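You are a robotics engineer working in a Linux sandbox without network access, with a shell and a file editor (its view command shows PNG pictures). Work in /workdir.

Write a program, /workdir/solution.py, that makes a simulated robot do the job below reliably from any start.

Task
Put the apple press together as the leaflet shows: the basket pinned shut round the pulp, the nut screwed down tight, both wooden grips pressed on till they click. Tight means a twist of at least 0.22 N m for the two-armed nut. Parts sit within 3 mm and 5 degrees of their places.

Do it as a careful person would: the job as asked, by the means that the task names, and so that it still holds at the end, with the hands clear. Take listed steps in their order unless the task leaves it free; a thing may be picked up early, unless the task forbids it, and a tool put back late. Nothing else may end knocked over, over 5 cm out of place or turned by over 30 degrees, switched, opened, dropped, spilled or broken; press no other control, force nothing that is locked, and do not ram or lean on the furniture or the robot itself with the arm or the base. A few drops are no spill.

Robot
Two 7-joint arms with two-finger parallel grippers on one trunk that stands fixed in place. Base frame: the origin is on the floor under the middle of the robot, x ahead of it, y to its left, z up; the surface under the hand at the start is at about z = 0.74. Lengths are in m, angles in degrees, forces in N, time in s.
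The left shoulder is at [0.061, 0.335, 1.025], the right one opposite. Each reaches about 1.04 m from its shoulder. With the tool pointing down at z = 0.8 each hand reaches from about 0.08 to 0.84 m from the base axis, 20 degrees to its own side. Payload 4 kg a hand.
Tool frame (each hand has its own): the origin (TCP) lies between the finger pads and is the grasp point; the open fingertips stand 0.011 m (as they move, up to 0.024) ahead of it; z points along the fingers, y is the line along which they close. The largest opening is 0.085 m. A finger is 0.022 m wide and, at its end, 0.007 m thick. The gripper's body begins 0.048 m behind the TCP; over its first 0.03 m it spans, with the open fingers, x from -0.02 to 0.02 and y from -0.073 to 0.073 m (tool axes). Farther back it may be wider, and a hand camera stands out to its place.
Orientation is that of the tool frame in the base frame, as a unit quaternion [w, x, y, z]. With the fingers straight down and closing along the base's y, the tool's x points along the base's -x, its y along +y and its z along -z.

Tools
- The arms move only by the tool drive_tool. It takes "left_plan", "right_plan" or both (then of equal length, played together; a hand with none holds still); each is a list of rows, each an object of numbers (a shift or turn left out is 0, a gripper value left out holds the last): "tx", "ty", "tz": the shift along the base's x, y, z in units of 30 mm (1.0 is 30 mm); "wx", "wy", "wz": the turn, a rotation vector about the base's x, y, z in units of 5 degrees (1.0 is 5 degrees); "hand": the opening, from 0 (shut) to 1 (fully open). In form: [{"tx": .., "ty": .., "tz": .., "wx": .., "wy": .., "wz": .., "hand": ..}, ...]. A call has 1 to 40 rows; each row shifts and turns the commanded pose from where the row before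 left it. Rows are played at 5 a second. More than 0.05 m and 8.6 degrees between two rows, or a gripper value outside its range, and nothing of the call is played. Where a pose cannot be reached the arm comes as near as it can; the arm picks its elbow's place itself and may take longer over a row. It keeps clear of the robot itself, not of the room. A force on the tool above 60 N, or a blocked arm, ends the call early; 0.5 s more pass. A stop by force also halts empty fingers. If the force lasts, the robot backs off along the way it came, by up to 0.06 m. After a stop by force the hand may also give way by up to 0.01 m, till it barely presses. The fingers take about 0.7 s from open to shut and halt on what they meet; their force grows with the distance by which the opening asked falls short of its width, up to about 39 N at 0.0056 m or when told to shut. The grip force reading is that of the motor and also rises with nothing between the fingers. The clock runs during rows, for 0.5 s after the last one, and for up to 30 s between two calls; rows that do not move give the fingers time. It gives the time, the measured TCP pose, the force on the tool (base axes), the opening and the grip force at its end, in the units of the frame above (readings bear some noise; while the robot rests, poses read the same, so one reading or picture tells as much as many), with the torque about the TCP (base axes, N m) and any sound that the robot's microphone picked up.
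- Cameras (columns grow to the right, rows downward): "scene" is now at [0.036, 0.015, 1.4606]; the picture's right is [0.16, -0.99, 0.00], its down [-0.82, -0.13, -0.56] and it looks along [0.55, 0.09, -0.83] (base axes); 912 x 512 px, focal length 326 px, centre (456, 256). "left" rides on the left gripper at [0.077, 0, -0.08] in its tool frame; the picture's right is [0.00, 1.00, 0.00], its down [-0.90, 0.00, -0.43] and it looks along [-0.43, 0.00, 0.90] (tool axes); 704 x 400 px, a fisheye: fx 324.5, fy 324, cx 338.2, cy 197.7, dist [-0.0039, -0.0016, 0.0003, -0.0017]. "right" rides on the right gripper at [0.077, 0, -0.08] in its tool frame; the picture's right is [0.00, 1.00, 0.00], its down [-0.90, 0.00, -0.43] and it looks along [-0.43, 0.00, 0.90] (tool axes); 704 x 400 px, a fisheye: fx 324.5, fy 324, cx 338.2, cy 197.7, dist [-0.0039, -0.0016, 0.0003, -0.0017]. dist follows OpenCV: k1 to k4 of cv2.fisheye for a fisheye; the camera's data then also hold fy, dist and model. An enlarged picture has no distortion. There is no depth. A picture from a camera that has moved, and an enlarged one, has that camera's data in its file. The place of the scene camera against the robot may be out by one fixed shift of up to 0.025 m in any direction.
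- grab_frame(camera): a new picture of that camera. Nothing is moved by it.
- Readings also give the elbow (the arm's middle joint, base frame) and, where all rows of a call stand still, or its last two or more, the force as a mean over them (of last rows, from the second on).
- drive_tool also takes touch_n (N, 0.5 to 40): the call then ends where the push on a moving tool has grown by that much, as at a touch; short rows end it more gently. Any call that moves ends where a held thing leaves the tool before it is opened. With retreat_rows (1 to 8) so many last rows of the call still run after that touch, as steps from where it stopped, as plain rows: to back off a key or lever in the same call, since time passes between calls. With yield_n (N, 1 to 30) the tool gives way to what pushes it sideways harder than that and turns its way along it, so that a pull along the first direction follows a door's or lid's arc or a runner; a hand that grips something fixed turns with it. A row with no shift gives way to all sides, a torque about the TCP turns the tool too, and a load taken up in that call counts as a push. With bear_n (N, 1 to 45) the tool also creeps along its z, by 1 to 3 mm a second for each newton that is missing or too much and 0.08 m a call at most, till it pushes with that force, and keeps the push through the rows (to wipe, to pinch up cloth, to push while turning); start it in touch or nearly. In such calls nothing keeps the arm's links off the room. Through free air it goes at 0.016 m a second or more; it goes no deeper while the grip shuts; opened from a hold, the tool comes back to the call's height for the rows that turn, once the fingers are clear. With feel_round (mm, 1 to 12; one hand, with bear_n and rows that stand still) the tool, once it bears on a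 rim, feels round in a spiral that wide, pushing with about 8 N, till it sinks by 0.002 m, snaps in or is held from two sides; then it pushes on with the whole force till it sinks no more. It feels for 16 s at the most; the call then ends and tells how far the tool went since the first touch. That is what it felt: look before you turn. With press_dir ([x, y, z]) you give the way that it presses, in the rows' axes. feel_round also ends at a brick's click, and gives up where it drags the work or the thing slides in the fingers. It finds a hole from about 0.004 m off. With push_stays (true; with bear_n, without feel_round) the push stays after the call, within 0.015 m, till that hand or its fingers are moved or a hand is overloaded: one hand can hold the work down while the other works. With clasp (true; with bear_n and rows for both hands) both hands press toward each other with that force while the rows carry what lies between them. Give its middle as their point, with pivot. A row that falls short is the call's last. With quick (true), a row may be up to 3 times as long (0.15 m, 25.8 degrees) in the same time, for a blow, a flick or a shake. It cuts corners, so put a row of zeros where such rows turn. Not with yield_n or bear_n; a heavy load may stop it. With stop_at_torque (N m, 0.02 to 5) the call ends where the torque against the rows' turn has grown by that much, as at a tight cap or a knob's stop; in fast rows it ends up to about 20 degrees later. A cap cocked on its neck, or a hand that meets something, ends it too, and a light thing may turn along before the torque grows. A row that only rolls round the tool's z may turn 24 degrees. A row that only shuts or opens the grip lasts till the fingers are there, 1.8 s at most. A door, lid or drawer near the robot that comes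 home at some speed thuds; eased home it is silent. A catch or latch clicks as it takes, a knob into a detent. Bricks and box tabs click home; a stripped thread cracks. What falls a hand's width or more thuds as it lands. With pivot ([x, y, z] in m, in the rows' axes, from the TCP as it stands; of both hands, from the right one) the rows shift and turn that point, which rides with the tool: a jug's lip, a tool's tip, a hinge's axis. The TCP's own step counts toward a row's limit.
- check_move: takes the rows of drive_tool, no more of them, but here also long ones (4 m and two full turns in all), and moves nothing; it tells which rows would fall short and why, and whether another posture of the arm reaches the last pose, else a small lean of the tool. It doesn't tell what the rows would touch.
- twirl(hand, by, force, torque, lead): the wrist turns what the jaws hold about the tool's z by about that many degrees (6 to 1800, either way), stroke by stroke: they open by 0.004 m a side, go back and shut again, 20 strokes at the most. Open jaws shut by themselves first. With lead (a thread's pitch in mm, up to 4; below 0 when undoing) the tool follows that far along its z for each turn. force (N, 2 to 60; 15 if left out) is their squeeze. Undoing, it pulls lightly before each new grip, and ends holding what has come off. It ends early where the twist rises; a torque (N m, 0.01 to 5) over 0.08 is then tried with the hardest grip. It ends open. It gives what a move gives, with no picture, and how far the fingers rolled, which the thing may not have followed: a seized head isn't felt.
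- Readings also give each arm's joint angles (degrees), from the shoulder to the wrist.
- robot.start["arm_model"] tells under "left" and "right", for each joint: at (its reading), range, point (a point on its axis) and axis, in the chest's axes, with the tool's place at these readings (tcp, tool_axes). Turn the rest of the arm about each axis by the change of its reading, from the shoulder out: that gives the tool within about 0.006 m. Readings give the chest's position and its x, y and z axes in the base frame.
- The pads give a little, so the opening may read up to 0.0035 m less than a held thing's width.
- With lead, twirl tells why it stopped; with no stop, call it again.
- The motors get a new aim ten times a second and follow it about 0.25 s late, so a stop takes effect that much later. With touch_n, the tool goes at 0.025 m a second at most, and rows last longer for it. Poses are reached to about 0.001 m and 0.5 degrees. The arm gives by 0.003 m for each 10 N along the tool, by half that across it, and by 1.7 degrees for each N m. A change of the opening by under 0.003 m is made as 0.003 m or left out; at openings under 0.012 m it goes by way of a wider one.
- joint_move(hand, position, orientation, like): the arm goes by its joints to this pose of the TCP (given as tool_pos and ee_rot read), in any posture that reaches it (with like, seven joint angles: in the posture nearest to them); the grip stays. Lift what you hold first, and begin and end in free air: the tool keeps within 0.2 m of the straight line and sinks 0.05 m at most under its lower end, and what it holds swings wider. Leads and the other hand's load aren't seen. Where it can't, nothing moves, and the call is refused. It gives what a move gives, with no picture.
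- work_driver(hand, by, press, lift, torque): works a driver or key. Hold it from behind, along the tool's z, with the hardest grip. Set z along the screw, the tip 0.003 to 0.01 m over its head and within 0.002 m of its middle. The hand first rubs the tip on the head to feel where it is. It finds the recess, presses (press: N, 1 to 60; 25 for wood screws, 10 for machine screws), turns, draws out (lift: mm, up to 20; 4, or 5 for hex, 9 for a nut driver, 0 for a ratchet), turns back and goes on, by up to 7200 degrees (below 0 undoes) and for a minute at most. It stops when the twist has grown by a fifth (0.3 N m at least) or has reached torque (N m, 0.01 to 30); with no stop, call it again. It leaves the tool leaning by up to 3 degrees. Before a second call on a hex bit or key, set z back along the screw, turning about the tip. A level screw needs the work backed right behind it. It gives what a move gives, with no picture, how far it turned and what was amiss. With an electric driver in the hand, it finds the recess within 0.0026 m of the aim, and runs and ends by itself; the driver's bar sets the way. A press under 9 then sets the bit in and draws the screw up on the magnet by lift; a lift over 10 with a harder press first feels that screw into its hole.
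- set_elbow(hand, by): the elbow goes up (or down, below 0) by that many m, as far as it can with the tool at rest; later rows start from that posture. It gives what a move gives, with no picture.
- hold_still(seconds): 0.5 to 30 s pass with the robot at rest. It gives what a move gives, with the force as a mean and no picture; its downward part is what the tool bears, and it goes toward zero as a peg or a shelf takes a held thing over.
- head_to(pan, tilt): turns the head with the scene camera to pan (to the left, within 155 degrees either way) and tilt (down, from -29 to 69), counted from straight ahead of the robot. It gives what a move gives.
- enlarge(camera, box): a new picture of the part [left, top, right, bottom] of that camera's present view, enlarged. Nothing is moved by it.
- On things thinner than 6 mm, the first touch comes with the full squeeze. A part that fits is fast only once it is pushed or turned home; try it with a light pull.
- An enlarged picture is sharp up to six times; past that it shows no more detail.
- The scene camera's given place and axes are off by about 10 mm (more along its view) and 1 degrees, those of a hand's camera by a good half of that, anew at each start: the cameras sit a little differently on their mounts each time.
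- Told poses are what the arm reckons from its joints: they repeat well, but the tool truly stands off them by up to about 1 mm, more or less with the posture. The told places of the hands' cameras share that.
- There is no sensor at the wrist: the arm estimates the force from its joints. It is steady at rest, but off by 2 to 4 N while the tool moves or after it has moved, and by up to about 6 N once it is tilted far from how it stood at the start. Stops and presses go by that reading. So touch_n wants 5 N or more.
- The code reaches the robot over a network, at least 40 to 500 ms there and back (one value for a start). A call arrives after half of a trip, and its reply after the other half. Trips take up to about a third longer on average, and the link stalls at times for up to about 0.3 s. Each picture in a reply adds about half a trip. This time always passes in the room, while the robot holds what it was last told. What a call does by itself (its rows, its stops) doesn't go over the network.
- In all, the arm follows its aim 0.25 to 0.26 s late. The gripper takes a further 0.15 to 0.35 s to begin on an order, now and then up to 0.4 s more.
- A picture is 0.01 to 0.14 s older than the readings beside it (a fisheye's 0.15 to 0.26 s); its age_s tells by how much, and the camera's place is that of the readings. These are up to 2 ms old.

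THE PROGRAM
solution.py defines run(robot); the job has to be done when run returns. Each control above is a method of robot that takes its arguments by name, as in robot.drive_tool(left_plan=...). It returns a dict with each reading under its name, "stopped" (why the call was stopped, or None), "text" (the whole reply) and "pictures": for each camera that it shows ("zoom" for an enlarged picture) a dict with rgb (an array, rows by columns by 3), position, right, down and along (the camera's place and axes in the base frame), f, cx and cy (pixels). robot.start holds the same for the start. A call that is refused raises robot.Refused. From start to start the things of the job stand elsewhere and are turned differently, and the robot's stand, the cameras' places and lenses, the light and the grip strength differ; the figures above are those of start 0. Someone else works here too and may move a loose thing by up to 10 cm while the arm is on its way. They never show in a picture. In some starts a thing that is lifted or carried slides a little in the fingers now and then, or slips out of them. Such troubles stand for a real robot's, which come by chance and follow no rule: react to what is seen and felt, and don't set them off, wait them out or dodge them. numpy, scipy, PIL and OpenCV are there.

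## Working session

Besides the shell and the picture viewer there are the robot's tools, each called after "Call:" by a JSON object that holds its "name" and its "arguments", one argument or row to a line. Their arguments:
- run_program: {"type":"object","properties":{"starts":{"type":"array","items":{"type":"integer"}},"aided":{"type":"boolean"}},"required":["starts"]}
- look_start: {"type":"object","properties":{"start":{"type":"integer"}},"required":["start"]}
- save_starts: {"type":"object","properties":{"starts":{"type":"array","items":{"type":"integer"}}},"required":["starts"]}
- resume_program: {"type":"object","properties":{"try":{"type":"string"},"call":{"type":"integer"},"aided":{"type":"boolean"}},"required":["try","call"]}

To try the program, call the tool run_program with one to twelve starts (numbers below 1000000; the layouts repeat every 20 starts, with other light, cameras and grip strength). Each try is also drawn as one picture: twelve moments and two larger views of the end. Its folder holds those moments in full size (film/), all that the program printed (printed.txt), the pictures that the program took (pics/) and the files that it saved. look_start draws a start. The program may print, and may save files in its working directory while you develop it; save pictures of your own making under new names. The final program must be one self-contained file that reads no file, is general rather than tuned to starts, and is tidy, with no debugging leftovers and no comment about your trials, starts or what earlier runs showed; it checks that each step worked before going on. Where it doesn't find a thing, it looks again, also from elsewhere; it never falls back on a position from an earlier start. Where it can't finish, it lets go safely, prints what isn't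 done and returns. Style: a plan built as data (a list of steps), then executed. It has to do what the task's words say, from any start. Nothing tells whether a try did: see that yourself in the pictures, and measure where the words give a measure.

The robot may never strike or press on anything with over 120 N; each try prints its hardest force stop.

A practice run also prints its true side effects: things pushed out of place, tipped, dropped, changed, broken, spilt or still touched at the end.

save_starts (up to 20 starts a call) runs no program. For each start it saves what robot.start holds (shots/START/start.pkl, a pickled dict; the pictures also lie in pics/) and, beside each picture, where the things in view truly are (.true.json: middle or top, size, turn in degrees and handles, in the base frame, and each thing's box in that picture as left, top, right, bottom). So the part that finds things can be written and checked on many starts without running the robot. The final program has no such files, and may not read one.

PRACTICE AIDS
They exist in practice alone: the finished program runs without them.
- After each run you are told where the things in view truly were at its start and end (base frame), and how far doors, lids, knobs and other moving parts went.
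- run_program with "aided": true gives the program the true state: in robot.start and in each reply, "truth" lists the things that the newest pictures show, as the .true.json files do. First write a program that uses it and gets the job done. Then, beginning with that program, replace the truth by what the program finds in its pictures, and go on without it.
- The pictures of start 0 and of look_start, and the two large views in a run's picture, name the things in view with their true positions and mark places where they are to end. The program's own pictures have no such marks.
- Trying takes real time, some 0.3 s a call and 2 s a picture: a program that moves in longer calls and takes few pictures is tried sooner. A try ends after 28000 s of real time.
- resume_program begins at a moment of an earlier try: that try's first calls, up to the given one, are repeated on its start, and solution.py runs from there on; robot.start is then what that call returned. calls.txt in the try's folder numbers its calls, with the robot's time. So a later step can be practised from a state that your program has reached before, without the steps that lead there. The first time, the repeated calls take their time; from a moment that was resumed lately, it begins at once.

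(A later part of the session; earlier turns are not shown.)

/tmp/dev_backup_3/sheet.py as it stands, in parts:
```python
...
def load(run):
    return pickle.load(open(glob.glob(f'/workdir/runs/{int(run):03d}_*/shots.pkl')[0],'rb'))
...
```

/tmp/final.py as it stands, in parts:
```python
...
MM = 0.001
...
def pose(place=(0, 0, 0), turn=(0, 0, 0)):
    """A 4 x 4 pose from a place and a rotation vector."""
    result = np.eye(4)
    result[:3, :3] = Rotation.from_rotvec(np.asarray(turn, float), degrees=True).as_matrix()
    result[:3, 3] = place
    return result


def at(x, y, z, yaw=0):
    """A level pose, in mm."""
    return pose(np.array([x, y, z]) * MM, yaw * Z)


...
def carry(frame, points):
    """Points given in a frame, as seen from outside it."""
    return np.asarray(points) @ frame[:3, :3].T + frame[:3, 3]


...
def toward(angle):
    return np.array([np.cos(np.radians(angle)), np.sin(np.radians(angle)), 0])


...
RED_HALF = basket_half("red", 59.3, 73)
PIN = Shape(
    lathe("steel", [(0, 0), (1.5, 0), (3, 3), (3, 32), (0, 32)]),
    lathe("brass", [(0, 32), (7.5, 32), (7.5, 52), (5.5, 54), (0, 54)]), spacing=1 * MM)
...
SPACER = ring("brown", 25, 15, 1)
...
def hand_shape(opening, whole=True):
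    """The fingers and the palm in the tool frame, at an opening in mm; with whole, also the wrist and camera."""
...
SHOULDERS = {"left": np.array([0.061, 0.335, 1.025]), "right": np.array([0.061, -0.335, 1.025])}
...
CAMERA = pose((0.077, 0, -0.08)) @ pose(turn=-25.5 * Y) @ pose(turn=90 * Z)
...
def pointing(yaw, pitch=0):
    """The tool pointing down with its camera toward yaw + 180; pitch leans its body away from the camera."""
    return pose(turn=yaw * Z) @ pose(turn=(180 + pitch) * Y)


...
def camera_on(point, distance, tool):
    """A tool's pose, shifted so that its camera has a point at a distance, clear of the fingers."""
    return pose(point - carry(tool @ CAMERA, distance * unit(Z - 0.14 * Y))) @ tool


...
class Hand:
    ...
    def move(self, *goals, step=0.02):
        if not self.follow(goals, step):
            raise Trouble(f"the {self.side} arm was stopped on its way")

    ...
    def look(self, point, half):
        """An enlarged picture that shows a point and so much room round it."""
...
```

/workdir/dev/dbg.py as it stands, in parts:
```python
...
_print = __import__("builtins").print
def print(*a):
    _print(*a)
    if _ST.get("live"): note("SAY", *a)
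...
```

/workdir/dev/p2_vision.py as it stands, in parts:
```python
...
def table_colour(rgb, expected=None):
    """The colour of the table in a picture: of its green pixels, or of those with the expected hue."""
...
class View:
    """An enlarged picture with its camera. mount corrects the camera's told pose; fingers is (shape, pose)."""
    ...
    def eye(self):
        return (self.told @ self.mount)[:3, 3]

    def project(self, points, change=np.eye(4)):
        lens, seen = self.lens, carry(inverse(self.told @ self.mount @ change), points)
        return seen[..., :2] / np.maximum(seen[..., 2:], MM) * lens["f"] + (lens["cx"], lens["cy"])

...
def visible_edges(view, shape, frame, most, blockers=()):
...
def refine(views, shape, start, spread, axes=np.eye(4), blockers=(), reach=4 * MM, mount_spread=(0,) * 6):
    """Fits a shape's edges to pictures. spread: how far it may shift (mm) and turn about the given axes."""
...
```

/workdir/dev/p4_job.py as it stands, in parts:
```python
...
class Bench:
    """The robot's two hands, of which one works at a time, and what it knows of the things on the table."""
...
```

```bash
cd /workdir; cat dev/res.py; cat dev/mkres.py; ls runs/027_start66/film; python - <<'E'
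import pickle
s,r=pickle.load(open('/workdir/runs/027_start66/rec.pkl','rb'))
for i in (213,214,215,235,315):
    n,k,q=r[i]; print(i+1,n,{a:b for a,b in k.items() if not a.endswith('plan')},len(k.get('left_plan',[]))); print(q['text'][:1500]); print()
E
```

```text
# ===== dev: resume from a saved bench state =====
def run(robot):
    import glob
    now = robot.start["time_s"]; hit = None
    for d, i, t in _pk.load(open("/workdir/dev/resume.pkl", "rb")):
        if abs(t - now) < 0.3: hit = d, i
    S = _pk.load(open(hit[0] + "/states.pkl", "rb"))[hit[1]]
    r = dict(robot.start); r["pictures"] = {s: {"rgb": np.full((8, 8, 3), (100, 150, 100), np.uint8)} for s in SHOULDERS}
    if "left_tool_pos" not in r: r.update({k: v for k, v in robot.hold_still(seconds=0.5).items() if k != "pictures"})
    robot.start = r; bench = Bench(robot)
    for k, (f, kn, fi) in S["parts"].items(): p = bench.parts[k]; p.frame, p.known, p.fitted = f, kn, fi
    for k, h in bench.hands.items(): h.mount, h.table = S["mounts"][k], S["tables"][k]
    bench.hand = bench.hands[S["hand"]]; _ST["n"] = S["n"]; _ST["n0"] = S["n"]
    for title, f, a in PLAN[S["step"][0]:S["step"][0] + _STEPS]:
        if not attempt(bench, f, *a): print("FAILED", title); break
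    else: print("DONE", title)
_STEPS = 1
# mkres.py RUN.START:call ... registers resume points (the first attempt that begins at or after that call)
import sys,pickle,re,os
L=pickle.load(open('/workdir/dev/resume.pkl','rb')) if os.path.exists('/workdir/dev/resume.pkl') else []
for a in sys.argv[1:]:
    r,s,n=map(int,re.split('[.:]',a)); d=f'/workdir/runs/{r:03d}_start{s}'
    S=pickle.load(open(d+'/states.pkl','rb')); i=next(i for i,x in enumerate(S) if x['n']>=n)
    R=pickle.load(open(d+'/rec.pkl','rb'))[1]; t=R[S[i]['n']-1][2]['time_s']; L.append((d,i,t)); print(os.path.basename(d),'call',S[i]['n'],t)
pickle.dump(L,open('/workdir/dev/resume.pkl','wb'))
00_0s.png
01_26s.png
02_56s.png
03_98s.png
04_126s.png
05_167s.png
06_215s.png
07_272s.png
08_343s.png
09_477s.png
10_592s.png
11_698s.png
214 drive_tool {} 3
time_s: 462.0
left_tool_pos: [0.4415, -0.0728, 0.8131]
left_ee_rot: [-0.003, -0.597, 0.802, 0.001]
left_ft_force: [-0.4, 0.5, 2.8]
left_mean force: [-0.21, 0.39, 2.18]
left_moment: [-0.06, -0.17, 0.05]
left_grip_width: 0.07
left_grasp_force: 0.1
left_joint angles: [18.2, 62.0, -59.8, 79.3, 54.2, 69.5, 23.6]
left_elbow: [0.4128, 0.2229, 1.2268]
right_tool_pos: [0.4599, -0.4791, 1.121]
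right_ee_rot: [-0.001, 0.985, -0.17, 0.002]
right_ft_force: [0.8, -0.2, 0.1]
right_mean force: [0.82, -0.04, 0.11]
right_moment: [-0.06, 0.06, 0.11]
right_grip_width: 0.0852
right_grasp_force: 0.1
right_joint angles: [-23.4, 15.5, -3.8, 74.6, 0.8, 89.8, 0.2]
right_elbow: [0.161, -0.379, 1.4298]
left joints allow a turn about the tool's z of: [160.0, -270.0]
chest position: [0.0, 0.0001, 1.0248]
chest axes: [[1.0, 0.0, 0.0], [0.0, 1.0, 0.0], [0.0, 0.0, 1.0]]
head pan, tilt: [7.0, 57.4]

215 drive_tool {'touch_n': 6} 13
time_s: 464.5
left_tool_pos: [0.4419, -0.0729, 0.7805]
left_ee_rot: [0.003, -0.596, 0.803, 0.0]
left_ft_force: [-0.1, 0.7, 1.0]
left_moment: [-0.14, -0.1, -0.1]
left_grip_width: 0.07
left_grasp_force: 0.1
left_joint angles: [18.8, 64.5, -58.2, 80.8, 57.1, 66.5, 21.5]
left_elbow: [0.4202, 0.2161, 1.2111]
right_tool_pos: [0.4599, -0.479, 1.121]
right_ee_rot: [-0.001, 0.985, -0.17, 0.002]
right_ft_force: [1.1, -0.4, 0.7]
right_moment: [0.02, 0.07, 0.08]
right_grip_width: 0.0852
right_grasp_force: 0.1
right_joint angles: [-23.4, 15.5, -3.8, 74.6, 0.8, 89.8, 0.2]
right_elbow: [0.161, -0.379, 1.4298]
left joints allow a turn about the tool's z of: [160.0, -270.0]
chest position: [0.0, 0.0001, 1.0248]
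chest axes: [[1.0, 0.0, 0.0], [0.0, 1.0, 0.0], [0.0, 0.0, 1.0]]
head pan, tilt: [7.0, 57.4]
stopped in row 10 (left hand): the force on the tool changed by as much as was asked; the commanded pose now lies on the row's line, as far along as the tool got

216 drive_tool {} 6
time_s: 466.3
left_tool_pos: [0.4414, -0.0732, 0.8509]
left_ee_rot: [0.001, -0.6, 0.8, 0.0]
left_ft_force: [0.1, 0.6, 1.7]
left_mean force: [0.29, 0.78, 1.46]
left_moment: [-0.03, 0.03, -0.19]
left_grip_width: 0.07
left_grasp_force: 0.1
left_joint angles: [18.1, 59.2, -61.9, 77.6, 52.3, 73.5, 24.2]
left_elbow: [0.4031, 0.2269, 1.2448]
right_tool_pos: [0.46, -0.479, 1.121]
right_ee_rot: [-0.001, 0.985, -0.17, 0.002]
right_ft_force: [1.0, 0.0, 0.5]
right_mean force: [1.05, -0.25, 0.56]
right_moment: [-0.05, 0.06, 0.09]
right_grip_width: 0.0852
right_grasp_force: 0.1
right_joint angles: [-23.4, 15.5, -3.8, 74.6, 0.8, 89.8, 0.2]
right_elbow: [0.161, -0.379, 1.4298]
left joints allow a turn about the tool's z of: [160.0, -270.0]
chest position: [0.0, 0.0001, 1.0248]
chest axes: [[1.0, 0.0, 0.0], [0.0, 1.0, 0.0], [0.0, 0.0, 1.0]]
head pan, tilt: [7.0, 57.4]

236 drive_tool {'touch_n': 6} 12
time_s: 514.5
left_tool_pos: [0.4423, -0.0734, 0.7811]
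left_ee_rot: [0.004, -0.675, 0.738, -0.002]
left_ft_force: [0.6, 0.7, 2.0]
left_moment: [0.07, 0.03, -0.01]
left_grip_width: 0.07
left_grasp_force: 0.0
left_joint angles: [19.6, 63.4, -56.2, 80.8, 55.5, 65.3, 10.6]
left_elbow: [0.415, 0.2121, 1.218]
right_tool_pos: [0.4606, -0.4801, 1.1198]
right_ee_rot: [0.001, 0.985, -0.173, 0.002]
right_ft_force: [-0.6, -0.5, 0.8]
right_moment: [0.16, -0.18, 0.11]
right_grip_width: 0.0852
right_grasp_force: 0.0
right_joint angles: [-41.4, 18.0, -30.4, 73.9, 9.1, 90.3, -7.6]
right_elbow: [0.151, -0.4189, 1.426]
left joints allow a turn about the tool's z of: [170.0, -260.0]
chest position: [0.0, 0.0001, 1.0248]
chest axes: [[1.0, 0.0, 0.0], [0.0, 1.0, 0.0], [0.0, 0.0, 1.0]]
head pan, tilt: [7.0, 57.4]
stopped in row 9 (left hand): the force on the tool changed by as much as was asked; the commanded pose now lies on the row's line, as far along as the tool got

316 drive_tool {'touch_n': 6} 12
time_s: 689.5
left_tool_pos: [0.442, -0.0736, 0.7813]
left_ee_rot: [0.001, -0.693, 0.721, 0.001]
left_ft_force: [0.8, 0.8, 2.0]
left_moment: [0.12, 0.13, 0.05]
left_grip_width: 0.07
left_grasp_force: 0.1
left_joint angles: [20.0, 62.7, -54.6, 80.5, 53.5, 64.5, 9.1]
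left_elbow: [0.4121, 0.21, 1.2219]
right_tool_pos: [0.4596, -0.4804, 1.1198]
right_ee_rot: [0.004, 0.985, -0.174, 0.003]
right_ft_force: [0.0, -0.1, 0.4]
right_moment: [-0.06, -0.03, 0.07]
right_grip_width: 0.0852
right_grasp_force: 0.1
right_joint angles: [22.7, 23.1, 67.9, 76.7, -21.1, 93.4, 22.0]
right_elbow: [0.221, -0.2732, 1.41]
left joints allow a turn about the tool's z of: [170.0, -260.0]
chest position: [0.0, 0.0001, 1.0248]
chest axes: [[1.0, 0.0, 0.0], [0.0, 1.0, 0.0], [0.0, 0.0, 1.0]]
head pan, tilt: [7.0, 57.4]
stopped in row 8 (left hand): the force on the tool changed by as much as was asked; the commanded pose now lies on the row's line, as far along as the tool got
```

View /workdir/runs/027_start66/film.png

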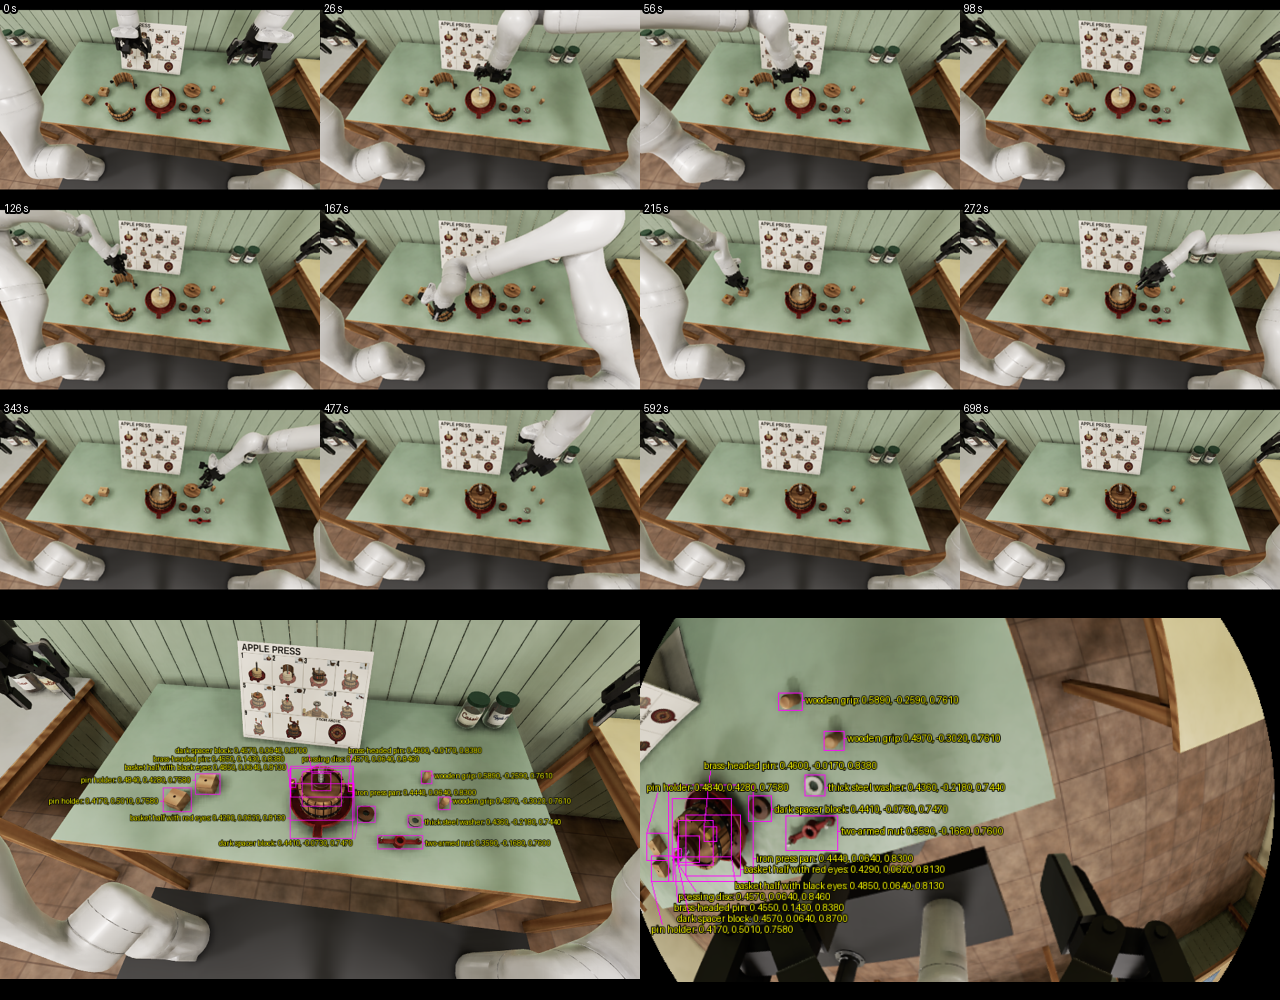

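```bash
cd /workdir/dev; cat > probe66.py <<'E'

def run(robot):
    r = dict(robot.start); r["pictures"] = {s: {"rgb": np.full((8, 8, 3), (100, 150, 100), np.uint8)} for s in SHOULDERS}
    robot.start = r; bench = Bench(robot); L, R = bench.hands["left"], bench.hands["right"]
    def snap(name, cam, box):
        p = robot.enlarge(camera=cam, box=box)["pictures"]["zoom"]; cv2.imwrite(name + ".png", p["rgb"][:, :, ::-1])
    snap("scene1", "scene", [400, 150, 640, 390])
    # right camera from the side (from the robot's side, looking along +x)
    for i in range(8):
        rep = robot.drive_tool(left_plan=[{"tz": -0.05}, {}, {}, {}])
        _print(i, rep["left_tool_pos"], rep.get("left_mean force"), rep["left_moment"], rep["stopped"])
        if rep["left_mean force"][2] > 12: break
    snap("scene2", "scene", [400, 150, 640, 390])
    L.readings.update(rep)
    R.move(camera_on(np.array([0.45, -0.04, 0.86]), 0.3, pose(turn=50 * toward(-60)) @ pointing(150)))
    v = R.look(np.array([0.45, -0.04, 0.86]), 0.12); cv2.imwrite("right.png", v.lens["rgb"][:, :, ::-1])
E
python - <<'E'
exec(open('/workdir/dev/rp.py').read())
for t in (pose(turn=50 * toward(-60)) @ pointing(150), pose(turn=-50*toward(-60)) @ pointing(150), pose(turn=50*toward(60)) @ pointing(150),pose(turn=-50*toward(60)) @ pointing(150)):
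    T=camera_on(np.array([0.45, -0.04, 0.86]), 0.3, t); print(T[:3,3],T[:3,2],(T@CAMERA)[:3,3])
E
```

```text
[ 0.32 -0.13  1.  ] [ 0.66  0.38 -0.64] [ 0.32 -0.2   1.08]
[0.6  0.03 0.99] [-0.66 -0.38 -0.64] [0.7  0.02 1.01]
[ 0.59 -0.12  0.98] [-0.66  0.38 -0.64] [ 0.69 -0.18  0.97]
[0.32 0.03 1.  ] [ 0.66 -0.38 -0.64] [0.31 0.04 1.11]
```

```bash
cd /workdir/dev; cat > probe66.py <<'E'

def run(robot):
    def snap(name, cam, box):
        p = robot.enlarge(camera=cam, box=box)["pictures"]["zoom"]; cv2.imwrite(name + ".png", p["rgb"][:, :, ::-1])
    snap("scene1", "scene", [440, 170, 600, 330])
    snap("left1", "left", [140, 0, 540, 400])
    for i in range(10):
        rep = robot.drive_tool(left_plan=[{"tz": -0.05}, {}, {}, {}])
        __import__("builtins").print(i, rep["left_tool_pos"], rep.get("left_mean force"), rep["left_moment"], rep["stopped"])
        if rep["left_mean force"][2] > 14: break
    snap("scene2", "scene", [440, 170, 600, 330])
E
cat p1_shapes.py p2_vision.py p3_motion.py p4_job.py probe66.py > ../solution.py; sed -n 212,218p ../runs/027_start66/calls.txt | cut -c1-150
```

```text
212 460.3 s drive_tool
213 460.4 s enlarge
214 462.0 s drive_tool
215 464.5 s drive_tool
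216 466.3 s drive_tool
217 472.5 s drive_tool
218 476.1 s drive_tool
```

Call:
{"name": "resume_program", "arguments": {
  "try": "027_start66",
  "call": 215
}}

```text
start 66: the program ran to its end; ended at 479 s after 13 calls; force stops 0; side effects: none; picture: runs/028_start66/film.png
truly, at the start (base frame, m): iron press pan middle [0.444, 0.064, 0.83], turned -88.0 degrees; basket half with black eyes middle [0.567, 0.305, 0.783], turned -93.0 degrees; basket half with red eyes middle [0.34, 0.278, 0.783], turned 85.0 degrees; pressing disc middle [0.569, -0.127, 0.756], turned -109.0 degrees; thick steel washer middle [0.436, -0.218, 0.744], turned -108.0 degrees; brass-headed pin middle [0.484, 0.428, 0.771], turned -89.0 degrees; dark spacer block middle [0.441, -0.073, 0.747], turned -97.0 degrees; brass-headed pin middle [0.417, 0.501, 0.771], turned -104.0 degrees; dark spacer block middle [0.433, -0.149, 0.747], turned -101.0 degrees; two-armed nut middle [0.359, -0.168, 0.76], turned -85.0 degrees; wooden grip middle [0.589, -0.259, 0.761], turned -118.0 degrees; wooden grip middle [0.497, -0.302, 0.761], turned -111.0 degrees; leaflet middle [0.798, 0.163, 0.873], turned -92.0 degrees; pin holder middle [0.484, 0.428, 0.758], turned -89.0 degrees; pin holder middle [0.417, 0.501, 0.758], turned -104.0 degrees
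truly, at the end (base frame, m): iron press pan middle [0.444, 0.064, 0.83], turned -88.0 degrees; basket half with black eyes middle [0.485, 0.064, 0.813], turned -88.0 degrees; basket half with red eyes middle [0.429, 0.062, 0.813], turned 92.0 degrees; pressing disc middle [0.457, 0.064, 0.846], turned -89.0 degrees; thick steel washer middle [0.436, -0.218, 0.744], turned -108.0 degrees; brass-headed pin middle [0.46, -0.016, 0.838], turned 138.0 degrees; dark spacer block middle [0.441, -0.073, 0.747], turned -97.0 degrees; brass-headed pin middle [0.454, 0.143, 0.838], turned 138.0 degrees; dark spacer block middle [0.457, 0.064, 0.87], turned -89.0 degrees; two-armed nut middle [0.359, -0.168, 0.76], turned -85.0 degrees; wooden grip middle [0.589, -0.259, 0.761], turned -118.0 degrees; wooden grip middle [0.497, -0.302, 0.761], turned -111.0 degrees; leaflet middle [0.798, 0.163, 0.873], turned -92.0 degrees
0 [0.4421, -0.0729, 0.7802] [-0.18, 0.07, 2.77] [0.01, -0.17, -0.09] None
1 [0.4418, -0.0731, 0.7795] [-0.38, 0.01, 4.73] [0.1, -0.21, -0.09] None
2 [0.4419, -0.0727, 0.7762] [0.86, 0.03, 2.29] [-0.12, 0.17, -0.04] None
3 [0.442, -0.0731, 0.7753] [1.8, 1.2, 1.62] [-0.21, 0.19, -0.03] None
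4 [0.4418, -0.073, 0.7735] [1.37, 1.31, 2.1] [-0.28, 0.16, -0.04] None
5 [0.442, -0.073, 0.7726] [1.5, 1.21, 2.45] [-0.22, 0.23, -0.03] None
6 [0.4421, -0.0734, 0.7703] [0.77, 0.67, 2.66] [-0.22, 0.07, -0.02] None
7 [0.4418, -0.0733, 0.7692] [0.24, 0.37, 2.98] [-0.12, 0.02, 0.02] None
8 [0.4419, -0.0732, 0.7675] [0.46, 0.18, 2.84] [-0.09, 0.03, 0.07] None
9 [0.4415, -0.0733, 0.766] [0.8, 0.38, 3.08] [-0.09, 0.09, -0.02] None
```

```bash
cd /workdir/runs/028_start66; ls; rm -f /tmp/a.png; python - <<'E'
import cv2,numpy as np
ims=[cv2.imread(n+'.png') for n in ('scene1','left1','scene2')]
ims=[cv2.resize(i,(640,640)) for i in ims]
cv2.imwrite('/tmp/a.png',(255*(np.hstack(ims)/255.)**.7).astype(np.uint8))
E
```

```text
calls.txt
film
film.png
left1.png
pics
printed.txt
scene1.png
scene2.png
solution.py
```

View /tmp/a.png

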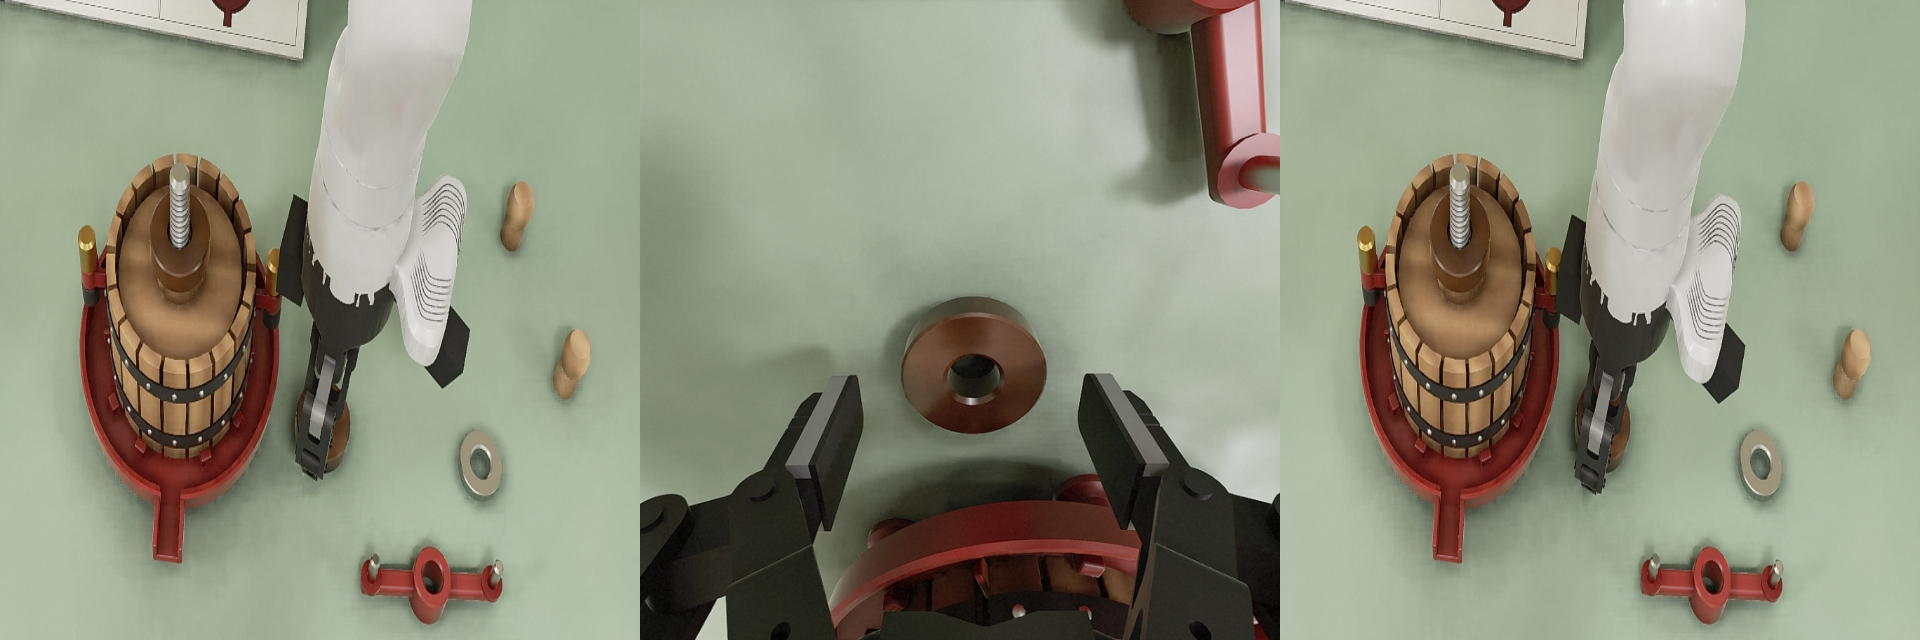

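```bash
cd /workdir/runs/028_start66; ls pics; rm -f /tmp/a.png; python - <<'E'
exec(open('/workdir/dev/rp.py').read())
import json
f=sorted(glob.glob('pics/*zoom.json'))[0]; L=json.load(open(f)); print(L)
im=cv2.imread(f.replace('.json','.png')); print(im.shape)
E
ls /workdir/start0/pics
```

```text
256_zoom.json
256_zoom.png
257_zoom.json
257_zoom.png
269_zoom.json
269_zoom.png
000_left.json
000_left.png
000_right.json
000_right.png
000_scene.json
000_scene.pngTraceback (most recent call last):
  File "<stdin>", line 1, in <module>
  File "<string>", line 5, in <module>
ModuleNotFoundError: No module named 'sheet'
```

View /workdir/runs/028_start66/scene1.png

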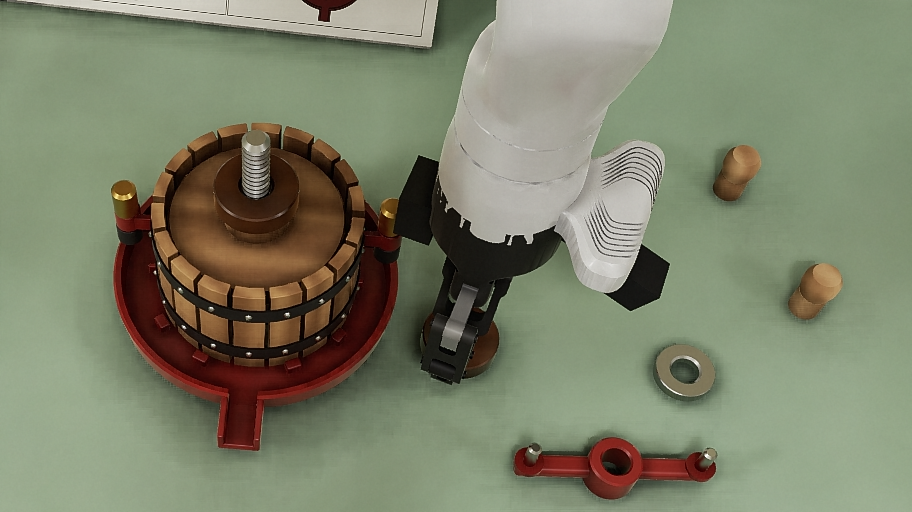

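```bash
cd /workdir/dev; cat > t30.py <<'E'
exec(open('/workdir/dev/rp.py').read())
import json
d='/workdir/runs/028_start66/pics/'
L=json.load(open(d+'256_zoom.json')); print(L)
im=cv2.imread(d+'256_zoom.png')[:,:,::-1].copy()
L=L.get('camera',L)
P={k:np.array(L[k]) for k in ('right','down','along','position')}; P.update(f=L['f'],cx=L['cx'],cy=L['cy'],rgb=im)
w,x,y,z=[0.003, -0.596, 0.803, 0.0]; T=pose([0.4419, -0.0729, 0.7805],Rotation.from_quat([x,y,z,w]).as_rotvec(degrees=True))
v=View(P,np.eye(4),table_colour(im),(hand_shape(70,False),T))
pan=pose((0.457,0.0635,0.74),182*Z)
# align the camera on the basket
fit=refine([v],RED_HALF,pan@at(1,0,30),(0,)*6,reach=15*MM,mount_spread=(15,15,15,1,1,1)); print(fit.quality); v.mount=fit.change
up=2; o=cv2.resize((255*(im/255.)**.55).astype(np.uint8),None,fx=up,fy=up,interpolation=cv2.INTER_CUBIC)
def box(xs,ys,zs,col):
    c=np.array([(a,b,e) for a in xs for b in ys for e in zs])*MM; p=(v.project(carry(T,c))+.5)*up
    for i in range(8):
        for j in (1,2,4):
            if not i&j: cv2.line(o,tuple(p[i].astype(int)),tuple(p[i|j].astype(int)),col,1)
for s,F in ((PIN,pan@at(.5,80,71)),(PIN,pan@at(.5,-80,71)),(SPACER,pose((.441,-.073,.74)))):
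    for q in (v.project(carry(F,visible_edges(v,s,F,500).points))+.5)*up: cv2.circle(o,tuple(q.astype(int)),1,(0,255,255),-1)
box(*eval(sys.argv[1]),(255,0,0)); box((40, 97), (-20, 20), (-115, -82),(255,255,0)); box((40, 100), (-62, 62), (-190, -125),(0,0,255))
cv2.imwrite('/tmp/a.png',o[100:850,600:1450,::-1])
E
rm -f /tmp/a.png; python t30.py "(-55,-40),(-20,20),(-125,-85)"
```

```text
{'position': [0.0345, 0.0112, 1.4587], 'right': [0.1227, -0.9924, 0.0], 'down': [-0.8358, -0.1033, -0.5392], 'along': [0.5351, 0.0661, -0.8422], 'f': 1227.9, 'cx': 251.2, 'cy': 275.2, 'age_s': 0.12}
0.7838793
```

View /tmp/a.png

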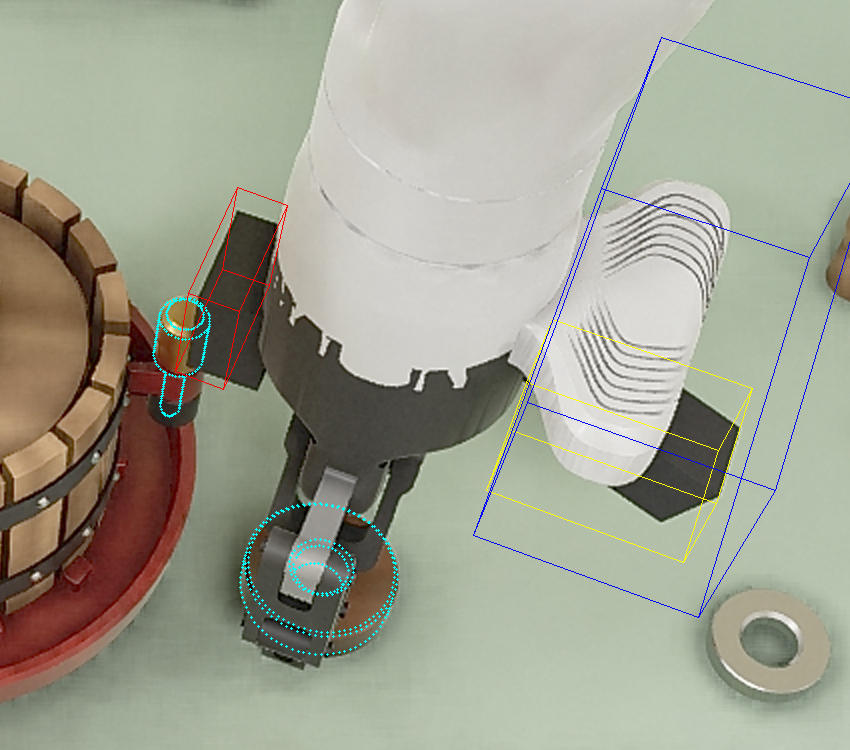

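```bash
cd /workdir/dev; cat t10.py; echo -----; cat t11.py; echo ----; cat t20.py | head -30
```

```text
from off import *
print(len(hand_shape(30).cloud))
for s in range(0,20):
    b=bench_at(s); out=[]
    for name,seat in SETS:
        p=b.parts[name]
        if p.known:
            t0=time.time(); c=b.plan(p,p.kind.grasps,b.seat_goals(p,seat))
            if not c: out.append(name[-6:]+':NONE')
            else:
                h,g=c; room=Room(b.scenery(p)); c1=b.cost(h,room,p.frame,g,TAKING); c2=min(b.cost(h,room,G,g,LEAVING) for G,_ in b.seat_goals(p,seat))
                out.append('%s%.0f %.1f/%.1f'%(h.side[0],180-tilt(g.tool),c1,c2))
        else: out.append('?')
        seat_it(b,name,seat,s*37)
    print(s,' | '.join(out))
-----
from off import *
import sys
rng=np.random.default_rng(0)
for target in sys.argv[1:]:
  for fi in range(len(KINDS[target].falls)):
    out=[]
    for s in range(0,20,1):
        b=bench_at(s)
        for name,seat in SETS:
            if name==target: break
            seat_it(b,name,seat,s*37)
        p=b.parts[name]; room=Room(b.scenery(p))
        while True:
            k=rng.random(); xy=p.middle[:2]*k+b.pan.frame[:2,3]*(1-k)+rng.normal(0,.04,2)
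            F=pose((*xy,0),rng.uniform(0,360)*Z*(len(p.kind.falls[fi])>1))@p.kind.falls[fi][0]
            if room.gaps(carry(F,p.shape.cloud),.02).min()>.003 and apart(pose((*xy,0)),b.pan.frame)>.1: break
        p.frame=F; t0=time.time(); r=''
        for _ in range(3):
            c=b.plan(p,p.kind.grasps,b.seat_goals(p,seat))
            if c: r+='D%s%.0f'%(c[0].side[0],180-tilt(c[1].tool)); break
            G=b.table_goals(p); c=b.plan(p,[*p.kind.grasps,*p.kind.aids],G)
            if not c: r+='NONE'; break
            h,g=c; room=Room(b.scenery(p)); p.frame=min(G,key=lambda x:x[1]+b.cost(h,room,x[0],g,LEAVING))[0]; r+='a%.0f>%.0f,'%(180-tilt(g.tool),tilt(p.frame))
        out.append('%s(r%.0f %.0fs)'%(r,apart(pose((*xy,0)),b.pan.frame)*1000,time.time()-t0))
    print(target,fi,' '.join(out))
----
# first-stage search on recorded overlooks after drops (run 20)
from off import *
from rp import _ST
import re
def bench_from(run,n):
    st,R=rec(run); b=Bench(types.SimpleNamespace(start=st)); a,s=run.split('.')
    S=[x for x in pickle.load(open(f'/workdir/runs/{int(a):03d}_start{s}/states.pkl','rb')) if x['n']<=n][-1]
    for k,(f,kn,fi) in S['parts'].items(): p=b.parts[k]; p.frame,p.known,p.fitted=f,kn,fi
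    for k,h in b.hands.items(): h.mount,h.table=S['mounts'][k],S['tables'][k]
    for name,k,r in R[:n]: b.hands['left'].readings.update(r)
    name,k,r=R[n-1]; assert name=='enlarge',name
    h=b.hands[k['camera']]; p=dec(r)['pictures']['zoom']
    T=[r['truth'] for _,_,r in R[:n+7] if r.get('truth')][-1]
    return b,View(p,h.mount,table_colour(p['rgb'],h.table),(hand_shape(round(h.opening/MM),False),h.tool)),T
if __name__=='__main__':
  for s in sys.argv[1:]:
    log=open(f'/workdir/runs/020_start{s}/log.txt').read()
    for name,n in re.findall(r'LOST (.*) call \d+\n(?:.*\n)*?.*PIC over (\d+)',log):
        b,view,T=bench_from('20.'+s,int(n)); part=b.parts[name]; part.known=False; t0=time.time()
        postures=[r for r in (part.kind.rests,*part.kind.falls) if r]; around=b.pan.frame[:2,3]
        frames=[pose((*around,0))@r for R in postures for r in R]; m=part.kind.margin*MM
        found=search(view,part.shape,frames,grid(.2,1.3*m),m,Room(b.scenery(part)))
        key={'pin':'brass','half':name[:3]}.get(name.split()[-1],name.split()[-1]); C=[np.array(t['centre']) for t in T if key in t['name']]
        out=[]
        for sc,f in found[:12]:
            if sc>.22:
                mid=carry(f,part.shape.middle); d=min([np.linalg.norm(mid-c) for c in C],default=9)
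                out.append('%.2f%s%s%s'%(sc,'T' if b.is_taken(part,f) else '','H' if b.exposure(part,f,view.eye)<=.25 else '','*%.0f'%(d*1000) if d<.02 else ''))
        print(s,name,'%.0fs'%(time.time()-t0),*out)
```

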